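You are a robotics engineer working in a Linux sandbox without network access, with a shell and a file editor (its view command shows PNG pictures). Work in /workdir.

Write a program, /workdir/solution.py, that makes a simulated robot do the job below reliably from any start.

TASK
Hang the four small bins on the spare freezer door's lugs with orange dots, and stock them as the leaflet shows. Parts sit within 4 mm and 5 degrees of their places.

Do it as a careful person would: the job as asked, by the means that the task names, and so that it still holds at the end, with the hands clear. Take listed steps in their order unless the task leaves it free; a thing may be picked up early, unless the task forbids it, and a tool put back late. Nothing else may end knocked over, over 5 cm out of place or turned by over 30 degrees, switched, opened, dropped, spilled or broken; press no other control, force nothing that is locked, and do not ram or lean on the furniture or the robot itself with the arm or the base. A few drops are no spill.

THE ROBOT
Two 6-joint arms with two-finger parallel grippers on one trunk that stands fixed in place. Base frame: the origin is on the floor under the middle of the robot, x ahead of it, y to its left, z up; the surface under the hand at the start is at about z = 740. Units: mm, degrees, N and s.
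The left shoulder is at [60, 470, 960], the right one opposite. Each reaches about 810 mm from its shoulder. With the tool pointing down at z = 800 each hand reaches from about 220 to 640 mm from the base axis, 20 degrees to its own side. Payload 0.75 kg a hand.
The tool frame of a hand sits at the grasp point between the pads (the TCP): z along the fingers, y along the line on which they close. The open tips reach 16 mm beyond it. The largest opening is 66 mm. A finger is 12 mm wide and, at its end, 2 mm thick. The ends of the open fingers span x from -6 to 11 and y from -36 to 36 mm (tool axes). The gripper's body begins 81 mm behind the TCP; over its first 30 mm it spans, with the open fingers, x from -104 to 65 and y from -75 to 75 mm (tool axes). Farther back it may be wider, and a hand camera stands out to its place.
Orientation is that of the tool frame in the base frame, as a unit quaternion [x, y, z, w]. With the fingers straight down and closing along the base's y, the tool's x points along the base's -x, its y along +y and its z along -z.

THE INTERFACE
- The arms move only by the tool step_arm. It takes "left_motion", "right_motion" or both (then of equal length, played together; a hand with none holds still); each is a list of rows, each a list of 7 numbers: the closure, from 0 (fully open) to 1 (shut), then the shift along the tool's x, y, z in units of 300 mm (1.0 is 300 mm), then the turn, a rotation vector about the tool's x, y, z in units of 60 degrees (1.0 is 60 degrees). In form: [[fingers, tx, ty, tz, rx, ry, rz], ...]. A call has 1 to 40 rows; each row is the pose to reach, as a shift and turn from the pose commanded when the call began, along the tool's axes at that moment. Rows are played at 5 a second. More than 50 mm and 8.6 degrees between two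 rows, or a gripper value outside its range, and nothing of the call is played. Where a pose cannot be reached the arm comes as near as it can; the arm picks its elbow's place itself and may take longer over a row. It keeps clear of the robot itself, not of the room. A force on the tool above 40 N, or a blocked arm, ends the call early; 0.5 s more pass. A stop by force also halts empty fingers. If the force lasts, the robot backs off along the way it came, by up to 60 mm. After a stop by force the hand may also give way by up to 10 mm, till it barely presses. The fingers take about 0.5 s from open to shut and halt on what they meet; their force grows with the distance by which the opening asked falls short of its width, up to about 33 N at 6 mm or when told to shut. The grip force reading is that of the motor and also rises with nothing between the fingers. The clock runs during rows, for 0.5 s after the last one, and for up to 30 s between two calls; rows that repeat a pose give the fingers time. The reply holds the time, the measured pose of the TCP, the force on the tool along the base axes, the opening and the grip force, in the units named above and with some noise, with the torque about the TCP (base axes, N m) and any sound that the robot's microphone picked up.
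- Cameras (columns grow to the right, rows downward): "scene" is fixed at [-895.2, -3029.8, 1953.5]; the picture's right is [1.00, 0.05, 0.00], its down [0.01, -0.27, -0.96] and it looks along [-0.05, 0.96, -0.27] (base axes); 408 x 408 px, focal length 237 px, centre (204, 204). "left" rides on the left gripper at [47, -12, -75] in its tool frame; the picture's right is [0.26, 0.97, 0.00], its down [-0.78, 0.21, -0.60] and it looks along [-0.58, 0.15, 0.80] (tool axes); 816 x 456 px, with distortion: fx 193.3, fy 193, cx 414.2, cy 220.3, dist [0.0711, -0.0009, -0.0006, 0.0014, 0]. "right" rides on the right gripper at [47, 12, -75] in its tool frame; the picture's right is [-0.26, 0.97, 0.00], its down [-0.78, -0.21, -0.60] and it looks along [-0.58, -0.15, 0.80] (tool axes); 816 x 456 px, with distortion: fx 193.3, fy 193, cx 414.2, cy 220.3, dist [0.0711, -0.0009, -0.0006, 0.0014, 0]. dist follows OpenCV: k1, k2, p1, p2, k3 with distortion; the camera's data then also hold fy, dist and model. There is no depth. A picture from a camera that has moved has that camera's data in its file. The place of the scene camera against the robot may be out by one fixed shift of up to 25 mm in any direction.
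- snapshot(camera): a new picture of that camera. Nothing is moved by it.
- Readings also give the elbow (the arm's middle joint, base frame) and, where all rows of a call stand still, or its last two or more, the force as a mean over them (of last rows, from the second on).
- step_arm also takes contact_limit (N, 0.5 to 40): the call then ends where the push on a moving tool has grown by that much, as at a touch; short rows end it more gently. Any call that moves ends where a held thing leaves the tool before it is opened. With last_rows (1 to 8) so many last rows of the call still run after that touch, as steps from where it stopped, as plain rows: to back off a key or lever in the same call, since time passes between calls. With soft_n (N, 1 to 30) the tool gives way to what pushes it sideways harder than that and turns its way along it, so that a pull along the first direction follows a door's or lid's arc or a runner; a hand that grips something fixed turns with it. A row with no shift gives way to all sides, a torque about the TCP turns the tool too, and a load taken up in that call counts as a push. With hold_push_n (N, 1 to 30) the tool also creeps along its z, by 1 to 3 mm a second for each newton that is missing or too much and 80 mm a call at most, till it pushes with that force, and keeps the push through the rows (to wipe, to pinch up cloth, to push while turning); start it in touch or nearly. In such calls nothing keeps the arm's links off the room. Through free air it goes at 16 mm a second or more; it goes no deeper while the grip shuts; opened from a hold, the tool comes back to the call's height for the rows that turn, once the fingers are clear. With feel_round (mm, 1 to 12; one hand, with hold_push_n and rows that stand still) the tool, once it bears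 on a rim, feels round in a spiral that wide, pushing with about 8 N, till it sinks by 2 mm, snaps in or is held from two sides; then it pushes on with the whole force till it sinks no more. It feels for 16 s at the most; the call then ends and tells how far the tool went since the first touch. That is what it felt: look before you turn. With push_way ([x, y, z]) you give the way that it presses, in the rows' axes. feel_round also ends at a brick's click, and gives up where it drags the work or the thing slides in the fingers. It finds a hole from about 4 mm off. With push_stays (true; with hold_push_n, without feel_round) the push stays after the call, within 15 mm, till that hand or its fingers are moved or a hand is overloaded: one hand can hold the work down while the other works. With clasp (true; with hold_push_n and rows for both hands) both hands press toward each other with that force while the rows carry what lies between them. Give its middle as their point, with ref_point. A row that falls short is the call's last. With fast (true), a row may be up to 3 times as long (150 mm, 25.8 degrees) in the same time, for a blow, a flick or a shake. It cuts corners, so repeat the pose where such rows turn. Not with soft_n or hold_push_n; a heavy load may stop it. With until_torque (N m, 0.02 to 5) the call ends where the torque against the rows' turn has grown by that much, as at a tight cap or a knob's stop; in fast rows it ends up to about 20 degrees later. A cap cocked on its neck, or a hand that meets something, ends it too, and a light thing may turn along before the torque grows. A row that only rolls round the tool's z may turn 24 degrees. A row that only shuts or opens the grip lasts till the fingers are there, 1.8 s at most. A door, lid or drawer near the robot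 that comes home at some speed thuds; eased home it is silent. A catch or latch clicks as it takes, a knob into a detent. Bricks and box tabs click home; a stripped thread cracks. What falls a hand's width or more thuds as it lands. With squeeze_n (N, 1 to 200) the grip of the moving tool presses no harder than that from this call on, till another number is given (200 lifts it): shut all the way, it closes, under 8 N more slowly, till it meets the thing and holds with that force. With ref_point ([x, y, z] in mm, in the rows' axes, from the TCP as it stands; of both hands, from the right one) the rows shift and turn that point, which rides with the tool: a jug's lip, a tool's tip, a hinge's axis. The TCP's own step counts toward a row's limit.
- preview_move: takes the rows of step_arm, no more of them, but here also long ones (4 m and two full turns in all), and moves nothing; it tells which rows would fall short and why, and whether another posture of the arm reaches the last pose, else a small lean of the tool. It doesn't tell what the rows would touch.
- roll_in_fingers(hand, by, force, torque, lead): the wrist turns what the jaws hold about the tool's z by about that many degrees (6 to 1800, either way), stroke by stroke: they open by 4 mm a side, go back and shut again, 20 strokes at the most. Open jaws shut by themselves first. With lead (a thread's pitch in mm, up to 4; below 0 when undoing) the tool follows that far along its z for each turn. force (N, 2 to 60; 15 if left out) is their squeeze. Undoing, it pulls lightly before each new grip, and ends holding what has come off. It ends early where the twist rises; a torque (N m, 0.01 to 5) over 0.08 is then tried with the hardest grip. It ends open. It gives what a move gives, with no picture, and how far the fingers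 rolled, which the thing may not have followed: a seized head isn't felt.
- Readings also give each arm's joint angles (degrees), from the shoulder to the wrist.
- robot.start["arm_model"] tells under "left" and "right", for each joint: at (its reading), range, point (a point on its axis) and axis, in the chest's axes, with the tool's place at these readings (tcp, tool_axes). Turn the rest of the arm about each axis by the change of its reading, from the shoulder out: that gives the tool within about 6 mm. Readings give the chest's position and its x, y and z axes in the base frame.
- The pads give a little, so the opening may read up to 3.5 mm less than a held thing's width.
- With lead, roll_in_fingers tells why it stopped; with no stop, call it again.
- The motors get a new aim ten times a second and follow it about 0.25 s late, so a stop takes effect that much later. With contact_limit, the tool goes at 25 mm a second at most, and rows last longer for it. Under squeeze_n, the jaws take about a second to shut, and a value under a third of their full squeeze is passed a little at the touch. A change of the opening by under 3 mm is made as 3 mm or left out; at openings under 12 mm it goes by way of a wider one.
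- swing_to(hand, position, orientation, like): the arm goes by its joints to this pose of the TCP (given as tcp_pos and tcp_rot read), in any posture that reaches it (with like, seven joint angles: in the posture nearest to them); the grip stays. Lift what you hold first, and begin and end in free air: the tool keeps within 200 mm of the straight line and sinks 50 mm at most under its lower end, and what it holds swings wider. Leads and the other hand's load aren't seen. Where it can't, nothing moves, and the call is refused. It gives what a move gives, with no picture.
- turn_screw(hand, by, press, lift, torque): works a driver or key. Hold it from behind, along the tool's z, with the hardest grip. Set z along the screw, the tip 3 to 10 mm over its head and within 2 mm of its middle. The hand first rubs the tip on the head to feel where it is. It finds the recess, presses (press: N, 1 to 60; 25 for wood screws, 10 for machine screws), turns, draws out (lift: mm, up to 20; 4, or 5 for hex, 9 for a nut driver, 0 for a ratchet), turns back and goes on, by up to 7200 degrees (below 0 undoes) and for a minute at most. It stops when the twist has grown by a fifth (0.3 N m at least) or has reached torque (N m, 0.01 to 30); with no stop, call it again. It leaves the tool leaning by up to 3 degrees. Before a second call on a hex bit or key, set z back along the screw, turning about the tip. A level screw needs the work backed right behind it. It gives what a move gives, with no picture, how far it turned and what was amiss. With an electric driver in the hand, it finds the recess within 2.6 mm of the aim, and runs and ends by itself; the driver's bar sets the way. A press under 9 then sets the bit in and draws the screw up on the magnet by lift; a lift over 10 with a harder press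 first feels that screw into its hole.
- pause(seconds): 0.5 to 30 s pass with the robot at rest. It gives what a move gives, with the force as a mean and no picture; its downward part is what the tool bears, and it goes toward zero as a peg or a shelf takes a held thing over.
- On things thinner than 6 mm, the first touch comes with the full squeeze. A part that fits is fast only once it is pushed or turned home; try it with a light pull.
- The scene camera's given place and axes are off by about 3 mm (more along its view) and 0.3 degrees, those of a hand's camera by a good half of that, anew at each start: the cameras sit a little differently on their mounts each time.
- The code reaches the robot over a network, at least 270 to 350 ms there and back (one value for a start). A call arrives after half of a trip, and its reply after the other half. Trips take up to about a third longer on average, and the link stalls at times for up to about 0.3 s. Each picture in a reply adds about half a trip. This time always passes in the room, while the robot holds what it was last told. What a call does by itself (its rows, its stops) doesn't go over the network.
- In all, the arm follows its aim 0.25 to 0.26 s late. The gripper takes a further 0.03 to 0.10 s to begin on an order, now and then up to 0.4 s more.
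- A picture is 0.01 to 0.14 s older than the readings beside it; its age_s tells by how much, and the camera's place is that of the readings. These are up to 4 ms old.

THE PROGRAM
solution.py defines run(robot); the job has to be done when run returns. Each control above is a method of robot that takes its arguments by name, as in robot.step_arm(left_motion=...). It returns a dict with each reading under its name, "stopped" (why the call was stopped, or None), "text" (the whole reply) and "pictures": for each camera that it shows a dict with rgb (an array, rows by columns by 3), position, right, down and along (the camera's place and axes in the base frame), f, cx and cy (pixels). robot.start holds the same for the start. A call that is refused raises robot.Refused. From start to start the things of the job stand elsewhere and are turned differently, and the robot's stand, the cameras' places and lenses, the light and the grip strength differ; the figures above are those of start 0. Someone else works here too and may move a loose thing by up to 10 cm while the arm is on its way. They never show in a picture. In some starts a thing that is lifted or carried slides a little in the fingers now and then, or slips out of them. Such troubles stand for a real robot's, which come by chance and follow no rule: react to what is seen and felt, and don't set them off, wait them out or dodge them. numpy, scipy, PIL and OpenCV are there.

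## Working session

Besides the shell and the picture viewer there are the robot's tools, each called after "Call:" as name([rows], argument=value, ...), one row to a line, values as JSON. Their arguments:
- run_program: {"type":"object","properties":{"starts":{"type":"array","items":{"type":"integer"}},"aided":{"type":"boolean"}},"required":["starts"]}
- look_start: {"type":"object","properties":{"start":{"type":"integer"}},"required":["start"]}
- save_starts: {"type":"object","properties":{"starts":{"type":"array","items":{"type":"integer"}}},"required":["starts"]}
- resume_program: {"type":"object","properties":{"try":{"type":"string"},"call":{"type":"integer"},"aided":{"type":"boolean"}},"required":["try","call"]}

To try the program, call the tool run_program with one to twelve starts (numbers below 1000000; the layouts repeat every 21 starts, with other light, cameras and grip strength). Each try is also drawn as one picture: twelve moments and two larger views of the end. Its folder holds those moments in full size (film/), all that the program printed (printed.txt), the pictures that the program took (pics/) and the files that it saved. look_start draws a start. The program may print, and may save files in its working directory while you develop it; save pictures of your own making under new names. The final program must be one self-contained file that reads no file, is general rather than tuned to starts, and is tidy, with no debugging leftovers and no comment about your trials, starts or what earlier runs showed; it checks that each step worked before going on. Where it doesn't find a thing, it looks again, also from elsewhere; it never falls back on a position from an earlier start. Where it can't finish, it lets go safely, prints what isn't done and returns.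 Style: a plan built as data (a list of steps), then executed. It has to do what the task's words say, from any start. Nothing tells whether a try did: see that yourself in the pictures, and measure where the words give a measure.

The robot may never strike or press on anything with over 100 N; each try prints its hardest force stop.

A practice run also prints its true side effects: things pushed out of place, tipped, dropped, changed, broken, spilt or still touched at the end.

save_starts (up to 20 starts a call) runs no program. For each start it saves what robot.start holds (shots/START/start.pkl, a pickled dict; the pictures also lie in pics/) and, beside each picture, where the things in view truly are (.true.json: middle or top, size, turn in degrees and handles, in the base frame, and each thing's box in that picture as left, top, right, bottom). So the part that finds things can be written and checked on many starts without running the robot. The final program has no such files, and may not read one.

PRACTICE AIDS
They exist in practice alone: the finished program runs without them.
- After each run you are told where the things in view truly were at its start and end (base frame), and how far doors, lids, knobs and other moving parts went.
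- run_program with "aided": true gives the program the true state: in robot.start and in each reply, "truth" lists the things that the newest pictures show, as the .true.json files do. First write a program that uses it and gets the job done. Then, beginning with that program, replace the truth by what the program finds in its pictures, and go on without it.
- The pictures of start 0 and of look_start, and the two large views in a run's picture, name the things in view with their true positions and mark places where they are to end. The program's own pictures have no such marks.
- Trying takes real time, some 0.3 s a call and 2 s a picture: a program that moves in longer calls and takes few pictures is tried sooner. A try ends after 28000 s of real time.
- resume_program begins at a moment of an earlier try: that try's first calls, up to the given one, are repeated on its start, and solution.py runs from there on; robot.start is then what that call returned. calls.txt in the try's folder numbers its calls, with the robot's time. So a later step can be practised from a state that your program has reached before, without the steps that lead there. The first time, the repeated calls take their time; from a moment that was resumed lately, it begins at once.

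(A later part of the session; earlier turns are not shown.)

```bash
cd /workdir/src; wc -l *; cat a_geo.py b_solid.py c_shape.py
```

```text
  126 a_geo.py
  102 b_solid.py
  117 c_shape.py
  138 d_view.py
  132 e_cal.py
  108 f_fit.py
  214 g_arm.py
   79 h_grasp.py
  290 i_job.py
 1306 total
import collections
import functools
import itertools

import cv2
import numpy as np
from scipy.optimize import least_squares
from scipy.spatial import ConvexHull
from scipy.spatial.transform import Rotation

inv = np.linalg.inv
norm = np.linalg.norm


class Trouble(Exception):
    """A step did not work."""


# ---------------------------------------------------------------- geometry

def shift(*xyz):
    """Pose that only moves, by x, y, z."""
    pose = np.eye(4)
    pose[:3, 3] = np.ravel(xyz)
    return pose


def turn(axis, degrees):
    """Pose (or poses) that only turns about the axis 'x', 'y' or 'z'."""
    k = "xyz".index(axis)
    i, j = (k + 1) % 3, (k + 2) % 3
    cos, sin = np.cos(np.radians(degrees)), np.sin(np.radians(degrees))
    pose = np.zeros(np.shape(degrees) + (4, 4))
    pose[..., k, k] = pose[..., 3, 3] = 1
    pose[..., i, i], pose[..., i, j], pose[..., j, i], pose[..., j, j] = cos, -sin, sin, cos
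    return pose


def twist(six):
    """Pose from a shift in mm and a rotation vector in degrees."""
    pose = shift(six[:3])
    pose[:3, :3] = cv2.Rodrigues(np.radians(np.asarray(six[3:6], float)))[0]
    return pose


def untwist(pose):
    return np.r_[pose[:3, 3], Rotation.from_matrix(pose[:3, :3]).as_rotvec(degrees=True)]


def apply(pose, points):
    """Points carried by a pose, or by each of several poses."""
    moved = np.asarray(points, float) @ np.swapaxes(pose[..., :3, :3], -1, -2)
    return moved + (pose[:3, 3] if pose.ndim == 2 else pose[:, None, :3, 3])


def unit(vectors):
    return vectors / np.maximum(norm(vectors, axis=-1, keepdims=True), 1e-9)


def ramp(value, low, high):
    return np.clip((value - low) / (high - low), 0, 1)


def aim(position, heading, pitch, roll=0.0):
    """Tool pose; pitch 0 points down, pitch 90 points level along the heading."""
    return shift(position) @ turn("z", heading) @ turn("y", 180 - pitch) @ turn("z", roll)


def heading_of(pose):
    return np.degrees(np.arctan2(pose[1, 0], pose[0, 0]))


def tilt_of(pose):
    return np.degrees(np.arccos(np.clip(pose[2, 2], -1, 1)))


def between(a, b, share):
    return a @ twist(untwist(inv(a) @ b) * share)


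# -------------------------------------------------------------- kinematics

SHOULDER = {"left": np.array([60.0, 470, 960]), "right": np.array([60.0, -470, 960])}
MIRROR = {"left": -1, "right": 1}
JOINT_AXES = "zyyzyz"
LINKS = [shift(link) for link in
         [(0, 0, 0), (0, 0, 0), (60, 0, 300), (0, 0, 200), (0, 0, 100), (0, 0, 0)]]
WRIST_TO_TCP = 199.5
JOINT_LOW = np.array([-165, -98, 22, -168, 12, -168])
JOINT_HIGH = np.array([165, 66, 170, 168, 120, 168])


def chain(hand, joints):
    """Frames of the six joints and of the tool, for one or several sets of joint angles."""
    pose, frames = shift(SHOULDER[hand]), []
    for axis, link, angle in zip(JOINT_AXES, LINKS, np.transpose(joints)):
        pose = pose @ link @ turn(axis, angle * MIRROR[hand] if axis == "z" else angle)
        frames.append(pose)
    return frames + [pose @ shift(0, 0, WRIST_TO_TCP)]


def forward(hand, joints):
    return chain(hand, joints)[-1]


def inverse(hand, pose):
    """Joint angles for a tool pose, with elbow up and wrist unflipped; None if out of reach."""
    wrist = pose[:3, 3] - WRIST_TO_TCP * pose[:3, 2] - SHOULDER[hand]
    upper, fore, knee = np.hypot(60, 300), 300.0, np.arctan2(60, 300)
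    cosine = (wrist @ wrist - upper ** 2 - fore ** 2) / (2 * upper * fore)
    if abs(cosine) > 1:
        return None
    bend = np.arccos(cosine)
    yaw = np.arctan2(wrist[1], wrist[0])
    lean = (np.arctan2(np.hypot(*wrist[:2]), wrist[2]) - knee
            - np.arctan2(fore * np.sin(bend), upper + fore * np.cos(bend)))
    rest = (turn("z", np.degrees(yaw)) @ turn("y", np.degrees(lean + bend + knee))).T @ pose
    side = MIRROR[hand]
    return np.degrees([side * yaw, lean, bend + knee, side * np.arctan2(rest[1, 2], rest[0, 2]),
                       np.arccos(np.clip(rest[2, 2], -1, 1)),
                       side * np.arctan2(rest[2, 1], -rest[2, 0])])


def joint_room(joints):
    """Degrees left to the nearest joint limit; negative beyond one."""
    return -99.0 if joints is None else min((joints - JOINT_LOW).min(), (JOINT_HIGH - joints).min())
from a_geo import *

# ------------------------------------------------------------------ solids


def spaced(a, b, spacing, ends=False):
    """Points along a line."""
    count = max(1, round(norm(np.subtract(b, a)) / spacing))
    shares = np.linspace(0, 1, count + 1) if ends else (np.arange(count) + 0.5) / count
    return np.asarray(a) + shares[:, None] * np.subtract(b, a)


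class Solid:
    """Convex body round the given corners."""

    def __init__(self, corners):
        self.hull = ConvexHull(np.asarray(corners, float))
        self.corners = self.hull.points[self.hull.vertices]
        self.planes = np.unique(self.hull.equations.round(5), axis=0)

    def moved(self, pose):
        other = object.__new__(Solid)
        other.corners, other.planes = apply(pose, self.corners), self.planes @ inv(pose)
        return other

    def edges(self):
        """Both ends and both face normals of each edge."""
        normals = self.hull.equations[:, :3]
        for face, neighbours in enumerate(self.hull.neighbors):
            for k, other in enumerate(neighbours):
                if other > face and normals[face] @ normals[other] < 0.9999:
                    a, b = self.hull.points[np.delete(self.hull.simplices[face], k)]
                    yield a, b, normals[face], normals[other]

    def skin(self, spacing):
        """Points all over the surface."""
        points = [self.corners] + [spaced(a, b, spacing) for a, b, _, _ in self.edges()]
        for a, b, c in self.hull.points[self.hull.simplices]:
            count = int(max(norm(b - a), norm(c - a)) / spacing) + 1
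            points += [spaced(a + (b - a) * s, a + (c - a) * s, spacing)
                       for s in np.linspace(0, 1, count + 1)[1:]]
        points = np.vstack(points)
        return points[np.unique((points / (0.7 * spacing)).round(), axis=0, return_index=True)[1]]

    def gap(self, points):
        """Distance of the points from the solid (never too large); negative inside."""
        return (points @ self.planes[:, :3].T + self.planes[:, 3]).max(axis=-1)

    def hides(self, eye, points, margin=0.0):
        """Which points lie behind the solid, grown by the margin, as seen from the eye."""
        start = self.planes[:, :3] @ eye + self.planes[:, 3] - margin
        rate = (points - eye) @ self.planes[:, :3].T + 1e-9
        share = -start / rate
        enter = np.where(rate < 0, share, 0).max(axis=-1)
        return np.maximum(enter, 0) < np.where(rate > 0, share, 1).min(axis=-1).clip(max=1)


def block(x, y, z):
    """Box between the given pairs of bounds."""
    return Solid(list(itertools.product(x, y, z)))


def rod(a, b, radius, sides=12):
    """Prism round the line from a to b."""
    across = np.linalg.svd([np.subtract(b, a)])[2][1:]
    angles = np.arange(sides) * 2 * np.pi / sides
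    ring = radius * np.c_[np.cos(angles), np.sin(angles)] @ across
    return Solid(np.vstack([ring + a, ring + b]))


def least_gap(points, solids, far=60.0):
    """Smallest distance between the points and the solids, up to far."""
    points = points.reshape(-1, 3)
    low, high = points.min(axis=0), points.max(axis=0)
    for solid in solids:
        start, end = solid.corners.min(axis=0) - max(far, 0), solid.corners.max(axis=0) + max(far, 0)
        if (start < high).all() and (end > low).all():
            near = points[((points > start) & (points < end)).all(axis=1)]
            if len(near):
                far = min(far, solid.gap(near).min())
    return far


# The hand, in the tool's frame. A finger's y counts outward from the inner face of its tip.
FULL_OPENING = 66.0
FINGER = [Solid([(x, y, z) for xs, ys, z in [((-2, 9), (0, 2.5), 16), ((-16, 18), (4.5, 19), -39),
                                             ((-20, 19), (6.5, 24), -60)] for x in xs for y in ys]),
          Solid([(x, y, z) for xs, z in [((0, 18), -41), ((0, 25), -49), ((-20, 25), -57),
                                         ((-20, 19), -81)] for x in xs for y in (6.5, 24)])]
PALM = [block((-30, 30), (-75, 75), (-111, -81)), block((30, 66), (-34, 34), (-110, -68)),
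        block((-104, -30), (-24, 24), (-145, -88)), block((-38, 38), (-36, 36), (-225, -111))]
FINGER_SKIN = np.vstack([FINGER[0].skin(8), FINGER[1].skin(16)])
PALM_SKIN = np.vstack([part.skin(17) for part in PALM])
FOREARM_SKIN = rod((0, 0, 0), (0, 0, 100), 40, 6).skin(35)


def finger_poses(opening):
    return [shift(0, side * opening / 2, 0) @ np.diag([1.0, side, 1, 1]) for side in (1, -1)]


def hand_skin(opening):
    return np.vstack([apply(pose, FINGER_SKIN) for pose in finger_poses(opening)] + [PALM_SKIN])
from b_solid import *

# ------------------------------------------------------------------ things

BLUE, ORANGE, YELLOW, GREEN, PURPLE, GREY = range(6)


def edge_marks(solid, tint, along=None):
    """Marks on a solid's edges: point, direction, two face normals, outward way and tint."""
    return [np.r_[point, unit(b - a), first, second, first + second, tint]
            for a, b, first, second in solid.edges()
            if along is None or abs(unit(b - a) @ unit(along)) > 0.99
            for point in spaced(a, b, 4)]


def print_marks(a, b, normal, outward, tint):
    """Marks on the border of a colour printed on a face."""
    return [np.r_[point, unit(np.subtract(b, a)), normal, 0, 0, 0, outward, tint]
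            for point in spaced(a, b, 4)]


def patches(xs, ys, zs, normal, tint, sign=1):
    """Spots of known colour: point, normal, tint, and whether they have it (1) or lack it (-1)."""
    return [np.r_[point, normal, tint, sign] for point in itertools.product(xs, ys, zs)]


class Shape:
    """A kind of thing. Its origin is under its middle; x points into the door when in place."""

    def __init__(self, name, size, tint, heart, symmetry, solids, marks, coat):
        self.name, self.size, self.tint, self.symmetry = name, np.array(size, float), tint, symmetry
        self.solids, self.marks, self.coat = solids, np.array(marks), np.array(coat)
        self.heart = heart    # a point that shows the tint from most sides
        self.skin = np.vstack([solid.skin(14) for solid in solids])
        self.middle = shift(0, 0, size[2] / 2)


def bin_shape():
    corner = [(-30.5 - 8.3 * np.sin(a), 79 + 8.3 * np.cos(a), 56.7) for a in np.linspace(0, np.pi / 2, 4)]
    half = np.array([(-11, 87.3, 56.7)] + corner)
    rim = np.vstack([half, half[::-1] * [1, -1, 1]])
    marks, coat = [], []
    for a, b in zip(rim, rim[1:]):
        marks += edge_marks(rod(a, b, 3), BLUE, along=b - a)
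        coat += [np.r_[point, 0, 0, 0, BLUE, 1] for point in spaced(a, b, 12) if norm(b - a) > 8]
    walls = [block((-40, 42), (-88, 88), (0, 3)), block((-42, -36), (-90, 90), (0, 60)),
             block((39, 42), (-88, 88), (0, 60))]
    for side in (1, -1):
        ys = (side * 88, side * 96.5)
        marks += edge_marks(block((5, 30), ys, (49, 54)), BLUE)
        marks += edge_marks(block((23, 30), ys, (37, 49)), BLUE, along=np.array([0, 0, 1]))
        coat += patches((9, 17, 26), [side * 92], [52], (0, 0, 0), BLUE)
        coat += patches((-3, 37), [side * 87], [56.7], (0, 0, 0), BLUE, -1)
        walls += [block((-40, 42), (side * 85, side * 88), (0, 60)), block((5, 30), ys, (49, 54))]
    coat += patches((-52, -25), (-60, -20, 20, 60), [56.7], (0, 0, 0), BLUE, -1)
    return Shape("bin", (84, 193, 60), BLUE, (-38.8, 0, 56.7), 360, walls, marks, coat)


def can_shape():
    label = rod((0, 0, 37), (0, 0, 87.3), 26, 40)
    marks, coat = edge_marks(label, ORANGE, along=np.array([0, 0, 1])), []
    for a, b, first, second in label.edges():
        if abs(a[2] - b[2]) < 1:
            side, cap = sorted((first, second), key=lambda normal: abs(normal[2]))
            marks += print_marks(a, b, side, cap, ORANGE)
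            if cap[2] > 0:
                marks += print_marks(*(np.array([a, b]) * [0.965, 0.965, 0] + [0, 0, 97.8]), cap, side, GREY)
    for angle in np.radians(np.arange(0, 360, 30)):
        x, y = np.cos(angle), np.sin(angle)
        coat += patches([26 * x], [26 * y], (46, 74, 82), (x, y, 0), ORANGE)
        coat += patches([18 * x], [18 * y], [98], (0, 0, 1), ORANGE, -1)
    return Shape("can", (52, 52, 98), ORANGE, (0, 0, 62), 0, [rod((0, 0, 0), (0, 0, 98), 26.3, 16)], marks, coat)


def pack_shape(name, size, tint, band=None):
    x, y, z = size[0] / 2, size[1] / 2, size[2]
    body = block((-x, x), (-y, y), (0, z))
    xs, ys = np.linspace(4 - x, x - 4, 3), np.linspace(4 - y, y - 4, 6)
    marks = edge_marks(block((0.35 - x, x - 0.35), (0.35 - y, y - 0.35), (1, z - 0.8)), tint)
    coat = patches(xs, ys, [z], (0, 0, 1), tint)
    for side in (1, -1):
        coat += patches(xs, [side * y], (25, z - 35, z - 8), (0, side, 0), tint)
        if band:
            coat += patches([side * x], ys, (20, band - 8), (side, 0, 0), tint)
            coat += patches([side * x], ys[[0, -1]], (band + 4, z - 4), (side, 0, 0), GREEN)
            for height, way in ((band, -1), (z - 0.9, 1)):
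                marks += print_marks((side * x, -y, height), (side * x, y, height), (side, 0, 0),
                                     (-0.01 * side, 0, way), GREEN)
        else:
            coat += patches([side * x], ys, [z - 5], (side, 0, 0), tint)
    return Shape(name, size, tint, (0, 0, 50), 180, [body], marks, coat)


BIN, CAN = bin_shape(), can_shape()
CARTON = pack_shape("carton", (42, 76, 92), YELLOW, band=64.3)
BOX = pack_shape("box", (46, 158, 98), PURPLE)

# The door, in its own frame (see DOT_SITES).
LUG_HEIGHTS = 95.0 + 45.0 * np.arange(8)
DOOR = ([block((44, 90), (-240, 240), (0, 482)), block((14, 44), (-224, 224), (458, 482)),
         block((30, 44), (-224, 224), (0, 50))]
        + [block((0, 44), ys, (0, 482)) for ys in ((-224, -206), (-9, 9), (206, 224))]
        + [block((-56, 174), ys, (0, 24)) for ys in ((-216, -170), (170, 216))]
        + [block((10, 23), ys, (z - 5, z + 5)) for z in LUG_HEIGHTS
           for ys in ((-206, -197.5), (-17.5, 17.5), (197.5, 206))])


class Thing:
    """One bin, can, carton or box, and where it was last seen."""

    def __init__(self, shape, pose):
        self.shape, self.pose = shape, pose
        self.place = None    # its pose on the door, once it is there

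    @property
    def solids(self):
        return [solid.moved(self.pose) for solid in self.shape.solids]
```

```bash
cd /workdir/src; cat g_arm.py h_grasp.py
```

```text
from f_fit import *

# ------------------------------------------------------------------ motion

LINK_MASSES = np.array([0.8, 0.8, 0.32, 0.41, 0.12, 0.6])    # kg
LINK_MIDDLES = [(0, 0, 0), (20, 0, 220), (0, 0, 105), (0, 0, 50), (0, 0, 40), (0, 0, 85)]
SAG = np.array([0, 0.17, 0.19, 0.9, 0.5, 0])                 # degrees for each N m
FRICTION = np.array([0.25, 0, 0.4, 0.2, 0.13, 0.25])         # degrees
LOAD_FRICTION = np.array([0, 0.09, 0, 0, 0, 0])              # degrees for each N m
JUMP = np.array([0.2, 0.2, 0.25, 0.4, 0.4, 0.4])             # degrees, the least that a joint moves


def gravity_torques(hand, joints):
    frames = chain(hand, joints)[:6]
    middles = np.array([apply(frame, middle) for frame, middle in zip(frames, LINK_MIDDLES)])
    torques = []
    for k, (frame, axis) in enumerate(zip(frames, JOINT_AXES)):
        moment = np.cross(LINK_MASSES[k:] @ (middles[k:] - frame[:3, 3]), [0, 0, -9.81e-3])
        torques.append(moment @ (frame[:3, 2] * MIRROR[hand] if axis == "z" else frame[:3, 1]))
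    return np.array(torques)


def joint_line(a, b, step):
    count = max(1, int(np.ceil(np.abs(b - a).max() / step)))
    return a + np.linspace(0, 1, count + 1)[1:, None] * (b - a)


class Arm:
    """One arm, driven so that its true tool, not its command, gets where it is sent."""

    def __init__(self, robot, hand):
        self.robot, self.hand = robot, hand
        self.note(robot.start)
        self.calibration = Calibration(hand, self.read_tool, robot.start["pictures"][hand])
        self.closure, self.command = 0.0, None
        self.bias, self.drag = np.zeros(6), np.zeros(6)    # learnt changes to sag and friction
        self.held, self.hold = None, None    # the thing in the hand, and its pose in the tool's frame

    def note(self, reply):
        self.read_tool = shift(reply[f"{self.hand}_tcp_pos"])
        self.read_tool[:3, :3] = Rotation.from_quat(reply[f"{self.hand}_tcp_rot"]).as_matrix()
        self.joints = inverse(self.hand, self.read_tool)
        if self.joints is None:
            self.joints = np.delete(reply[f"{self.hand}_joint angles"], 2)
        self.opening = reply[f"{self.hand}_grip_width"]

    @property
    def tool(self):
        return self.calibration.tool(self.joints)

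    def look(self):
        picture = self.robot.snapshot(camera=self.hand)["pictures"][self.hand]
        view = View(picture, self.calibration, self.opening)
        self.joints = view.joints
        return view

    def lead(self, joints, way):
        """The command that brings the joints here against sag and friction, moving the given way."""
        torques = gravity_torques(self.hand, joints)
        friction = FRICTION + LOAD_FRICTION * abs(torques) + self.drag
        return joints + way * friction - SAG * torques + self.bias

    def take_over(self):
        """Make the commanded pose a known one."""
        self.command = self.lead(self.joints, 0)
        pose = forward(self.hand, self.command)
        self.note(self.robot.swing_to(
            hand=self.hand, position=pose[:3, 3].tolist(), like=np.insert(self.command, 2, 0).tolist(),
            orientation=Rotation.from_matrix(pose[:3, :3]).as_quat().tolist()))

    def send(self, commands, **options):
        """Play commanded joint angles, one set to a row."""
        for first in range(0, len(commands), 40):
            part = commands[first:first + 40]
            steps = inv(forward(self.hand, self.command)) @ forward(self.hand, np.array(part))
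            rows = [[self.closure] + (untwist(step) / np.repeat([300, 60], 3)).tolist() for step in steps]
            reply = self.robot.step_arm(**{f"{self.hand}_motion": rows}, **options)
            self.note(reply)
            self.command = part[-1]
            if reply["stopped"]:
                self.take_over()
                raise Trouble(f"the {self.hand} arm was stopped: {reply['stopped']}")

    def follow(self, path, speed, free=True):
        """Follow a path of joint angles at so many mm a row; in free air, learn what it fell short."""
        if self.command is None:
            self.take_over()
        last, way, commands = self.joints, np.zeros(6), [self.command]
        for joints in path:
            way = np.clip(way + (joints - last) / 0.1, -1, 1)
            commands += list(joint_line(commands[-1], self.lead(joints, way), 0.5))
            last = joints
        tools = forward(self.hand, np.array(commands))
        steps = np.array([untwist(step) for step in inv(tools[:-1]) @ tools[1:]])
        lengths = np.max([norm(steps[:, :3], axis=1), 5.5 * norm(steps[:, 3:], axis=1),
                          5 * abs(np.diff(commands, axis=0)).max(axis=1)], axis=0)
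        reached = np.r_[0, np.cumsum(lengths + 1e-6)]
        count = int(reached[-1] / speed) + (4 if reached[-1] > 3 * speed else 2)
        rates = np.minimum(np.minimum(np.arange(count), np.arange(count)[::-1]) + 1, 3)
        marks = np.cumsum(rates) / rates.sum() * reached[-1]
        rows = np.transpose([np.interp(marks, reached, angles) for angles in np.transpose(commands)])
        self.send(list(rows) + [rows[-1]] * 2 + [self.lead(last, 0)])
        if free:
            short = np.clip(last - self.joints, -0.6, 0.6)
            self.bias = np.clip(self.bias + 0.5 * short * abs(way), -2, 2)
            self.drag = np.clip(self.drag + 0.15 * short * way, -0.5 * FRICTION - 0.1, 0.5)

    def line(self, start, goal, step=8.0):
        """Joint angles along a straight way of the tool; None if it leaves the arm's range."""
        move = untwist(inv(start) @ goal)
        count = int(max(norm(move[:3]), 4 * norm(move[3:])) / step) + 1
        path = [self.calibration.joints(start @ twist(move * share))
                for share in np.linspace(0, 1, count + 1)]
        if min(map(joint_room, path[1:])) < -5 or path[0] is None or abs(np.diff(path, axis=0)).max() > 3 * step:
            return None
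        return np.array(path[1:])

    def glide(self, *goals, speed=10.0, free=True):
        """Go straight from goal to goal."""
        lines = [self.line(start, goal) for start, goal in zip((self.tool,) + goals, goals)]
        if any(line is None for line in lines):
            raise Trouble(f"the {self.hand} arm cannot go straight to its goal")
        self.follow(np.vstack(lines), speed, free)

    def settle(self, goal, point=(0, 0, 0), tolerance=1.0, heights=0.3, tries=6):
        """Bring a point of the tool to its goal. Joints move in jumps, so as few as can be are moved."""
        weights = np.array([1, 1, heights, 0.5, 0.5, 0.5])    # for each mm along x, y, z and each degree

        def miss(joints):
            tool = self.calibration.tool(joints)
            return weights * np.r_[apply(tool, point) - apply(goal, point), untwist(inv(goal) @ tool)[3:]]

        def correction(chosen):
            step = np.zeros(6)
            step[list(chosen)] = np.linalg.lstsq(rates[:, chosen], -now, rcond=0.01)[0]
            too_fine = np.maximum(JUMP - abs(step), 0)[list(chosen)] * norm(rates[:, chosen], axis=0)
            return np.sum((now + rates @ step) ** 2) + np.sum(0.2 + too_fine ** 2), list(step)

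        for _ in range(tries):
            now = miss(self.joints)
            if norm(now) < tolerance:
                break
            rates = np.transpose([miss(self.joints + step) - now for step in np.eye(6)])
            _, step = min(correction(chosen) for count in range(1, 7)
                          for chosen in itertools.combinations(range(6), count))
            self.follow([self.joints + step], 10)
        return norm(miss(self.joints))

    def grip(self, opening, squeeze=200, rows=3):
        """Set the fingers to an opening, or shut them on a thing."""
        if self.command is None:
            self.take_over()
        self.closure = 1 - opening / FULL_OPENING
        self.send([self.command] * rows, squeeze_n=squeeze)

    def solids(self):
        """The hand and forearm as they stand."""
        frames = self.calibration.frames(self.joints)
        return [Solid(apply(frames[6], hand_skin(self.opening))),
                rod(frames[2][:3, 3], frames[4][:3, 3], 50, 6)]

    def clearance(self, path, solids, skin, far=60.0):
        """Least distance of the forearm, and of points that ride with the tool, from the solids."""
        frames = self.calibration.frames(np.atleast_2d(path))
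        far = least_gap(apply(frames[3], FOREARM_SKIN), solids, far)
        return least_gap(apply(frames[6], skin), solids, far)

    def ease(self, tools, solids, opening, least):
        """The room (mm) that the hand has at these poses, less for joints near their limits."""
        path = []
        for tool in tools:
            path.append(self.calibration.joints(tool))
            if joint_room(path[-1]) < min(least, 0):
                return -np.inf
        room = self.clearance(np.array(path), solids, hand_skin(opening), 15)
        return room - 0.5 * max(14 - min(map(joint_room, path)), 0) if room > least else -np.inf

    def route(self, goal, solids, margin=22.0):
        """A path of joint angles to the goal that keeps off the solids."""
        start, chance, skin = self.joints, np.random.default_rng(0), hand_skin(self.opening)
        if self.held:
            skin = np.vstack([skin, apply(self.hold, self.held.shape.skin)])
        ends = [self.clearance(joints, solids, skin) - 2 for joints in (start, goal)]

        def open_way(a, b):
            path = joint_line(a, b, 1.5)
            needed = np.min([np.full(len(path), margin)] + [
                gap + 0.8 * abs(path - end).max(axis=1) for gap, end in zip(ends, (start, goal))], axis=0)
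            return all(self.clearance(path[needed.round() == gap], solids, skin, margin + 1) > gap - 1
                       for gap in np.unique(needed.round()))

        trees, ways = ([[start]], [[goal]]), [(start, goal)] * open_way(start, goal)
        for attempt in range(400):
            if ways:
                break
            spread = 8 + attempt / 3
            via = start + (goal - start) * chance.uniform() + chance.normal(0, spread, 6) * [.6, .6, .6, 1, 1, 1]
            if joint_room(via) < 0 or self.clearance(via, solids, skin) < margin + 10:
                continue
            links = [next((branch + [via] for branch in tree[:1] + tree[:0:-1][:3]
                           if open_way(branch[-1], via)), None) for tree in trees]
            if all(links):
                ways.append(links[0] + links[1][-2::-1])
            for tree, link in zip(trees, links):
                tree.extend([link] * bool(link))
        if not ways:
            raise Trouble(f"the {self.hand} arm finds no free way")
        return np.vstack([joint_line(a, b, 4) for a, b in zip(ways[0], ways[0][1:])])

    def travel(self, goal, solids, speed=30.0):
        joints = self.calibration.joints(goal)
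        if joint_room(joints) < -5:
            raise Trouble(f"the {self.hand} arm cannot reach its goal")
        self.follow(self.route(joints, solids), speed)
from g_arm import *

# ------------------------------------------------------------------ grasps

# The tool's pose on a thing, the width between the pads, the openings to come and to go with,
# and how much room (mm) another grasp may have more before it is preferred.
Grasp = collections.namedtuple("Grasp", "pose width coming going cost")
# The poses through which a thing goes to its place, and the cost of that way.
Way = collections.namedtuple("Way", "poses cost")

BACK_OFF = shift(0, 0, -50)
BIN_DEPTH = 1.5       # of a hung bin's origin in the door
HOOK_HEIGHT = 44.0    # of the lugs' middle over a hung bin's underside
RAISED = 21.5         # from where it hangs, a bin's hooks pass between the lugs
RIM = (-36.6, 57.0)   # the inner side and the top of the front rim, from the middle of a bin's floor


def bin_grasps():
    """By a side wall, between the hook and the rounded front corner."""
    for side, pitch, roll in itertools.product((1, -1), range(35, 70, 5), (0, 180)):
        tool = aim((0, side * 86.8, 80), 0, pitch, roll)
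        tool = shift(-0.5 - apply(tool, FINGER[0].corners)[:, 0].max(), 0, 0) @ tool
        while FINGER[0].gap(apply(inv(tool), (-30, 0, 60)) * [1, 0, 1] + [0, 6, 0]) > 1:
            tool = shift(0, 0, -0.25) @ tool
        yield Grasp(tool, 5, 24, 12.5, 0.15 * (pitch - 35) + 2 * (roll == 0))


def can_grasps():
    """Near the top: only the thin ends of the fingers fit between the cans in a bin."""
    for height, pitch, roll in itertools.product((80, 92), range(0, 75, 10), (0, 180)):
        tool = aim((0, 0, height), 0, pitch, roll) @ shift(-3.5, 0, -9)
        yield Grasp(tool, 52, FULL_OPENING, 57, 0.02 * pitch + 1.5 * (roll > 0) + 0.2 * (height - 80))


def pack_grasps(shape, cocks, bite, offsets=(0,)):
    """Across the thin side, the far pad biting so deep.

    A cocked hand leans back from the pack, which the arms need to reach the door. The shallower
    the bite, the more of that lean the grip keeps.
    """
    depth, _, height = shape.size
    for cock, lean, offset, roll in itertools.product(cocks, range(-60, 61, 5), offsets, (90, -90)):
        turned = turn("y", 180 - cock) @ turn("x", lean) @ turn("z", roll)
        lowest = min(apply(turned, [(-2, 0, 16), (9, 0, 16)]), key=lambda corner: corner[2])
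        below = depth * np.tan(np.radians(cock)) + bite
        across = turn("y", -cock)[:3, 0]
        width = across @ [depth, 0, below]
        tool = shift([-depth / 2, offset, height - below] + across * width / 2 - lowest) @ turned
        yield Grasp(tool, width, min(width + 20, FULL_OPENING), depth + 16, 0.02 * abs(lean) + 0.12 * abs(offset))


CARRYING = {BIN: list(bin_grasps()), CAN: list(can_grasps()),
            CARTON: list(pack_grasps(CARTON, [9], 11, (-10, 0, 10))), BOX: list(pack_grasps(BOX, [9], 11))}
PASSING = {**CARRYING, CARTON: list(pack_grasps(CARTON, [0], 28)), BOX: list(pack_grasps(BOX, [0], 28))}
NUDGING = {**CARRYING, **{shape: list(pack_grasps(shape, range(20, 35, 2), 5)) for shape in (CARTON, BOX)}}


def twins(shape, pose):
    """The poses at which a shape looks as it does at this one."""
    return pose @ turn("z", np.arange(0, 360, shape.symmetry or 10))


def ways_in(shape, place):
    """Ways into a place on the door. A pack goes in tilted and stands up when it is let go."""
    if shape is BIN:
        return [Way([place @ shift(x, 0, z) for x, z in ((-50, RAISED), (-24, RAISED), (0, RAISED), (0, 0))], 0)]
    if shape is CAN:
        return [Way([pose @ shift(0, 0, z) for z in (66, 33, 0)], 0) for pose in twins(CAN, place)]
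    ways, half = [], shape.size[0] / 2
    for tilt in range(0, 24):
        edge = max(-half, RIM[0] + RIM[1] * np.tan(np.radians(tilt)))
        first, last = (place @ shift(x, 0, z) @ turn("y", -angle) @ shift(half, 0, 0)
                       for x, z, angle in ((RIM[0] + 12, RIM[1] + 9, tilt + 6), (edge, 0, tilt)))
        ways.append(Way([first, between(first, last, 0.5), last], 0.15 * tilt + 0.7 * (edge + half)))
    return ways


def ways_down(shape, pose):
    return [Way([twin @ shift(0, 0, 30), twin], 0) for twin in twins(shape, pose)]
```

```bash
cd /workdir/src; cat i_job.py
```

```text
from h_grasp import *

# --------------------------------------------------------------------- job

# Tool poses (x, y, z, heading, pitch, roll) that show the door's dots from many sides, and the table.
DOOR_LOOKS = {
    "left": [(380, 310, 970, 10, 25, 5), (390, 260, 1090, -55, 45, -85), (430, 240, 1110, -55, 30, -80),
             (450, 290, 990, -70, 30, -70), (440, 30, 1010, 5, 20, 50), (350, 30, 1040, -20, 20, 5),
             (300, 110, 1010, 0, 40, -15), (370, 120, 1090, 5, 70, 85), (500, 110, 960, 10, 60, 20)],
    "right": [(380, -120, 1030, 20, 30, 15), (320, -70, 980, -10, 25, -5), (400, 0, 1090, 25, 40, 35),
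              (360, 100, 1080, 45, 40, 15), (460, -20, 1010, 45, 40, -25), (430, 10, 1090, 50, 30, 70),
              (400, -60, 1080, 55, 20, 60), (440, -120, 1030, 85, 25, 80), (420, -200, 1000, 60, 55, 90)]}
TABLE_LOOKS = {
    "left": [(440, 340, 1020, 0, 0, 0), (470, 120, 1000, -20, 25, 0)],
    "right": [(480, -60, 1010, 20, 30, 0), (560, -260, 1000, 0, 35, 0), (420, -330, 980, 0, 35, 0)]}
PARKED = {"left": aim((300, 470, 1130), 0, 0), "right": aim((300, -470, 1130), 0, 0)}
FURNITURE = [block((330, 1000), (-900, 900), (690, TABLE + 14)), block((-200, 200), (-600, 600), (600, 850))]
UNSEEN = [block((590, 800), (-200, 450), (700, 1240)), block((300, 900), (-900, 1000), (700, TABLE + 135))]

STANDING = (6, 6, 2, 0.01, 0.01, 6)    # how far a standing thing may be from where it is thought
IN_HAND = {BIN: (1.5, 0.3, 1, 0.05, 4, 0.7), CAN: (2, 0.5, 2, 2, 5, 2), CARTON: (2, 2, 3, 4, 5, 2), BOX: (2, 2, 3, 4, 5, 2)}

DROOP = 1.0    # degrees by which a bin hangs from its one wall

Move = collections.namedtuple("Move", "value arm thing pose grasp")


class Job:
    """What is known of the table and the door, and the skills that change them."""

    def __init__(self, robot):
        self.arms = [Arm(robot, hand) for hand in ("left", "right")]
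        self.door, self.levels, self.things = None, None, []
        self.span, self.vacated = (np.inf, -np.inf), []

    # ---- the room

    def screens(self, but=None):
        """The solids that may hide a thing."""
        return ([solid.moved(self.door) for solid in DOOR]
                + [solid for thing in self.things if thing is not but and thing.shape is not BIN
                   for solid in thing.solids])

    def obstacles(self, arm, but=None):
        """The solids to keep off. Beyond the span of the job's things, clutter is assumed."""
        solids = FURNITURE + [solid for other in self.arms if other is not arm for solid in other.solids()]
        if not self.things:
            return solids + UNSEEN
        for margin, height in (12, 80), (45, 135):
            solids += [block((330, 1000), ys, (TABLE, TABLE + height))
                       for ys in ((-900, self.span[0] - margin), (self.span[1] + margin, 1000))]
        return (solids + [solid.moved(self.door) for solid in DOOR]
                + [solid for thing in self.things if thing not in (but, arm.held) for solid in thing.solids])

    def park(self, arm):
        if norm(arm.tool[:3, 3] - PARKED[arm.hand][:3, 3]) > 40:
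            arm.travel(PARKED[arm.hand], self.obstacles(arm))

    def take_turn(self, arm):
        for other in self.arms:
            if other is not arm:
                self.park(other)

    def tour(self, arm, looks):
        self.take_turn(arm)
        arm.grip(0)
        views = []
        for look in looks:
            arm.travel(aim(look[:3], *look[3:]), self.obstacles(arm))
            views.append(arm.look())
        return views

    def survey(self, wanted):
        """Find the door, calibrate both arms on it, and find the things."""
        views = []
        for arm in self.arms:
            seen = self.tour(arm, DOOR_LOOKS[arm.hand] + TABLE_LOOKS[arm.hand])
            self.door, self.levels = arm.calibration.settle(seen, self.door)
            views += seen
        self.find(wanted, views)

    def find(self, wanted, views):
        for shape, count in wanted.items():
            fits = [Fit(shape, guess, views, (8, 8, 3, 0.01, 0.01, 8), self.screens())
                    for guess in guesses(shape, views, (320, 720), (-400, 640), count + 5)]
            for fit in sorted(fits, key=lambda fit: -fit.edges * fit.colour):
                others = [solid for thing in self.things for solid in thing.solids]
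                if count and fit.edges > 0.6 and least_gap(apply(fit.pose, shape.skin), others) > -2:
                    self.things.append(Thing(shape, fit.pose))
                    count -= 1
        ys = np.concatenate([apply(thing.pose, thing.shape.skin)[:, 1] for thing in self.things])
        self.span = min(self.span[0], ys.min()), max(self.span[1], ys.max())

    def measure(self, arm, thing, spread, pivot=None):
        """Look at a thing from where the arm is, and note its pose."""
        view = arm.look()
        if thing is arm.held:
            thing.pose = view.tool @ arm.hold
            pivot = thing.pose @ shift(inv(arm.hold)[:3, 3])
        fit = Fit(thing.shape, thing.pose, [view], spread, self.screens(thing), pivot)
        if fit.edges < 0.45:
            raise Trouble(f"the {thing.shape.name} is not where it should be")
        thing.pose = fit.pose
        if thing is arm.held:
            arm.hold = inv(view.tool) @ fit.pose
        return fit

    # ---- choosing

    def best_way(self, arm, solids, hold, opening, ways):
        """The value of the roomiest way for a thing held so, and that way."""
        best = (-50.0, None)
        for way in ways:
            tools = [pose @ inv(hold) for pose in way.poses[::-1]]
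            if 15 - way.cost > best[0]:
                room = arm.ease(tools + [between(tools[0], tools[0] @ BACK_OFF, share) for share in (0.25, 0.5, 1)],
                                solids, opening, -3 if arm.held else 0)
                if room - way.cost > best[0]:
                    best = (room - way.cost, way)
        return best

    def endings(self, thing, grasps, ways):
        """The arms and grasps with which a thing can go one of the ways, best first."""
        found = []
        for arm in self.arms:
            solids = self.obstacles(arm, thing)
            for grasp in grasps[thing.shape]:
                value, way = self.best_way(arm, solids, inv(grasp.pose), grasp.going, ways)
                if way:
                    found.append((value - grasp.cost, arm, grasp, way))
        return sorted(found, key=lambda ending: -ending[0])

    def best_move(self, thing, pose, endings):
        """The best way to take a thing from a pose so that one of the endings follows, or None."""
        best, solids = None, {arm: self.obstacles(arm, thing) for arm in self.arms}
        for value, arm, grasp, way in endings:
            if best and value <= best.value:
                break
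            end = arm.calibration.joints(way.poses[0] @ grasp.pose)
            for twin in twins(thing.shape, pose):
                tool = twin @ grasp.pose
                room = arm.ease([tool, tool @ BACK_OFF, shift(0, 0, 25) @ tool], solids[arm], grasp.coming, 2.5)
                if room > -np.inf:
                    worth = (value - 0.8 * max(10 - room, 0)
                             - 0.01 * abs(arm.calibration.joints(tool) - end).sum())
                    if not best or worth > best.value:
                        best = Move(worth, arm, thing, twin, grasp)
        return best

    def staging_poses(self, thing):
        """Poses on the flat ground that other things have left, between two of them or at one."""
        spots = [(a + b) / 2 for a, b in itertools.combinations_with_replacement(self.vacated, 2)
                 if norm(a - b) < 120 and abs(a[2] - b[2]) < 2 and (thing.shape is CAN or a is not b)]
        others = [solid for other in self.things if other is not thing for solid in other.solids]
        poses = [shift(spot) @ turn("z", heading) for spot in spots
                 for heading in ((0, -20, 20, -40, -60) if thing.shape.symmetry else (0,))]
        return [pose for pose in poses if least_gap(apply(pose, thing.shape.skin), others) > 12]

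    def choose(self, things, ways):
        """A move of one of the things toward its place, and the ways for that move."""
        endings = {thing: self.endings(thing, CARRYING, ways) for thing in things}
        moves = [self.best_move(thing, thing.pose, endings[thing]) for thing in things]
        if any(moves):
            return max(filter(None, moves), key=lambda move: move.value), ways
        for thing in things:
            onward = [self.best_move(thing, pose, endings[thing]) for pose in self.staging_poses(thing)]
            for later in sorted(filter(None, onward), key=lambda move: -move.value):
                down = ways_down(thing.shape, later.pose)
                move = self.best_move(thing, thing.pose, self.endings(thing, PASSING, down))
                if move:
                    return move, down
        raise Trouble(f"no arm can bring a {things[0].shape.name} to its place")

    # ---- handling

    def pick(self, move, lift):
        arm, thing, grasp = move.arm, move.thing, move.grasp
        self.take_turn(arm)
        thing.pose = move.pose
        arm.grip(grasp.coming)
        arm.travel(thing.pose @ grasp.pose @ BACK_OFF, self.obstacles(arm))
        self.measure(arm, thing, (6, 6, 0.7, 0.01, 0.01, 6 if thing.shape.symmetry else 0.01))
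        goal = thing.pose @ grasp.pose
        arm.settle(goal @ BACK_OFF, tolerance=2)
        arm.glide(goal)
        arm.settle(goal, heights=1)
        arm.grip(0, rows=5)
        if not grasp.width - 12 < arm.opening < grasp.width + 4:
            raise Trouble(f"the fingers missed the {thing.shape.name}")
        if thing.shape is BIN:
            self.measure(arm, thing, (3, 1, 0.3, 0.01, 0.01, 1.5))
        arm.held, arm.hold = thing, inv(arm.tool) @ thing.pose
        if thing.place is None:
            self.vacated.append(thing.pose[:3, 3])
        arm.glide(shift(lift) @ arm.tool, speed=6)
        if thing.shape is BIN:
            grip = shift(grasp.pose[:3, 3])
            arm.hold = arm.hold @ grip @ turn("x", DROOP * np.sign(grip[1, 3])) @ inv(grip)
        self.measure(arm, thing, IN_HAND[thing.shape])

    def carry(self, arm, grasp, ways):
        """Bring the held thing to the start of a way, and return that way."""
        for _ in range(3):
            _, way = self.best_way(arm, self.obstacles(arm), arm.hold, grasp.going, ways)
            if not way:
                raise Trouble(f"the {arm.held.shape.name} sits badly in the fingers")
            before = arm.hold
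            arm.travel(way.poses[0] @ inv(arm.hold), self.obstacles(arm), 22)
            self.measure(arm, arm.held, IN_HAND[arm.held.shape])
            if norm(untwist(inv(before) @ arm.hold)) < 3:
                return way
        raise Trouble(f"the {arm.held.shape.name} keeps sliding in the fingers")

    def steer(self, arm, pose, tolerance=1.0, speed=8):
        """Bring the held thing to a pose."""
        goal = pose @ inv(arm.hold)
        arm.glide(goal, speed=speed)
        arm.settle(goal, arm.hold[:3, 3], tolerance)

    def set_down(self, arm, pose):
        self.steer(arm, shift(0, 0, 4) @ pose)
        height = (arm.tool @ arm.hold)[2, 3] - pose[2, 3]
        arm.glide(shift(0, 0, -height - 1.5) @ arm.tool, speed=4, free=False)

    def hang(self, arm, place):
        """Lead the bin in by the corner that is held, feel for the rib, push it home and lower it."""
        side = np.sign(inv(arm.hold)[1, 3])

        def pose(near, far, across=0.0, height=RAISED):
            yaw = np.degrees(np.arctan2(side * (far - near), 176))
            return place @ shift((near + far) / 2 + 36, side * across, height) @ turn("z", yaw) @ shift(-36, 0, 0)

        def push(*poses):
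            arm.glide(*(pose @ inv(arm.hold) for pose in poses), speed=5, free=False)
            print('   push',untwist(inv(place)@arm.tool@arm.hold))
            return inv(place) @ arm.tool @ arm.hold

        self.steer(arm, pose(-39, -50, -3))
        push(pose(-26, -38, -3), pose(-26, -38, 3))
        push(pose(-20, -20, 2))
        push(pose(-10, -10), pose(3, 4))
        push(pose(2, 3, 0, -2))

    def let_go(self, arm, grasp, pose):
        thing = arm.held
        arm.grip(grasp.going, rows=5)
        arm.held, thing.pose = None, pose
        arm.glide(arm.tool @ BACK_OFF, speed=8)
        self.measure(arm, thing, STANDING)

    def place_of(self, step):
        column = DOT_SIDES[step.column].mean()
        height = LUG_HEIGHTS[self.levels[step.column][step.level]] - HOOK_HEIGHT
        if step.shape is BIN:
            return self.door @ shift(BIN_DEPTH, column, height)
        return self.door @ shift(BIN_DEPTH + 1, column + step.across, height + 3)

    def perform(self, step):
        place = self.place_of(step)
        ways = ways_in(step.shape, place)
        for _ in range(4):
            loose = [thing for thing in self.things if thing.shape is step.shape and thing.place is None]
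            move, chosen = self.choose(loose, ways)
            self.pick(move, (0, 0, 25))
            way = self.carry(move.arm, move.grasp, chosen)
            if step.shape is BIN and chosen is ways:
                self.hang(move.arm, place)
            else:
                move.arm.settle(way.poses[0] @ inv(move.arm.hold), move.arm.hold[:3, 3], 1.5)
                self.set_down(move.arm, way.poses[-1])
            self.let_go(move.arm, move.grasp, place if chosen is ways else way.poses[-1])
            if chosen is ways:
                move.thing.place = step
                return move


LEFT, RIGHT = LOWER, UPPER = 0, 1
Step = collections.namedtuple("Step", "words shape column level across")
PLAN = [
    Step("hang the lower left bin", BIN, LEFT, LOWER, 0),
    Step("hang the lower right bin", BIN, RIGHT, LOWER, 0),
    Step("stand the right can in the lower left bin", CAN, LEFT, LOWER, -57.5),
    Step("stand the middle can in the lower left bin", CAN, LEFT, LOWER, 0),
    Step("stand the left can in the lower left bin", CAN, LEFT, LOWER, 57.5),
    Step("stand the right carton in the lower right bin", CARTON, RIGHT, LOWER, -42),
    Step("stand the left carton in the lower right bin", CARTON, RIGHT, LOWER, 42),
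    Step("hang the upper left bin", BIN, LEFT, UPPER, 0),
    Step("hang the upper right bin", BIN, RIGHT, UPPER, 0),
    Step("stand the box in the upper left bin", BOX, LEFT, UPPER, 0),
]
```

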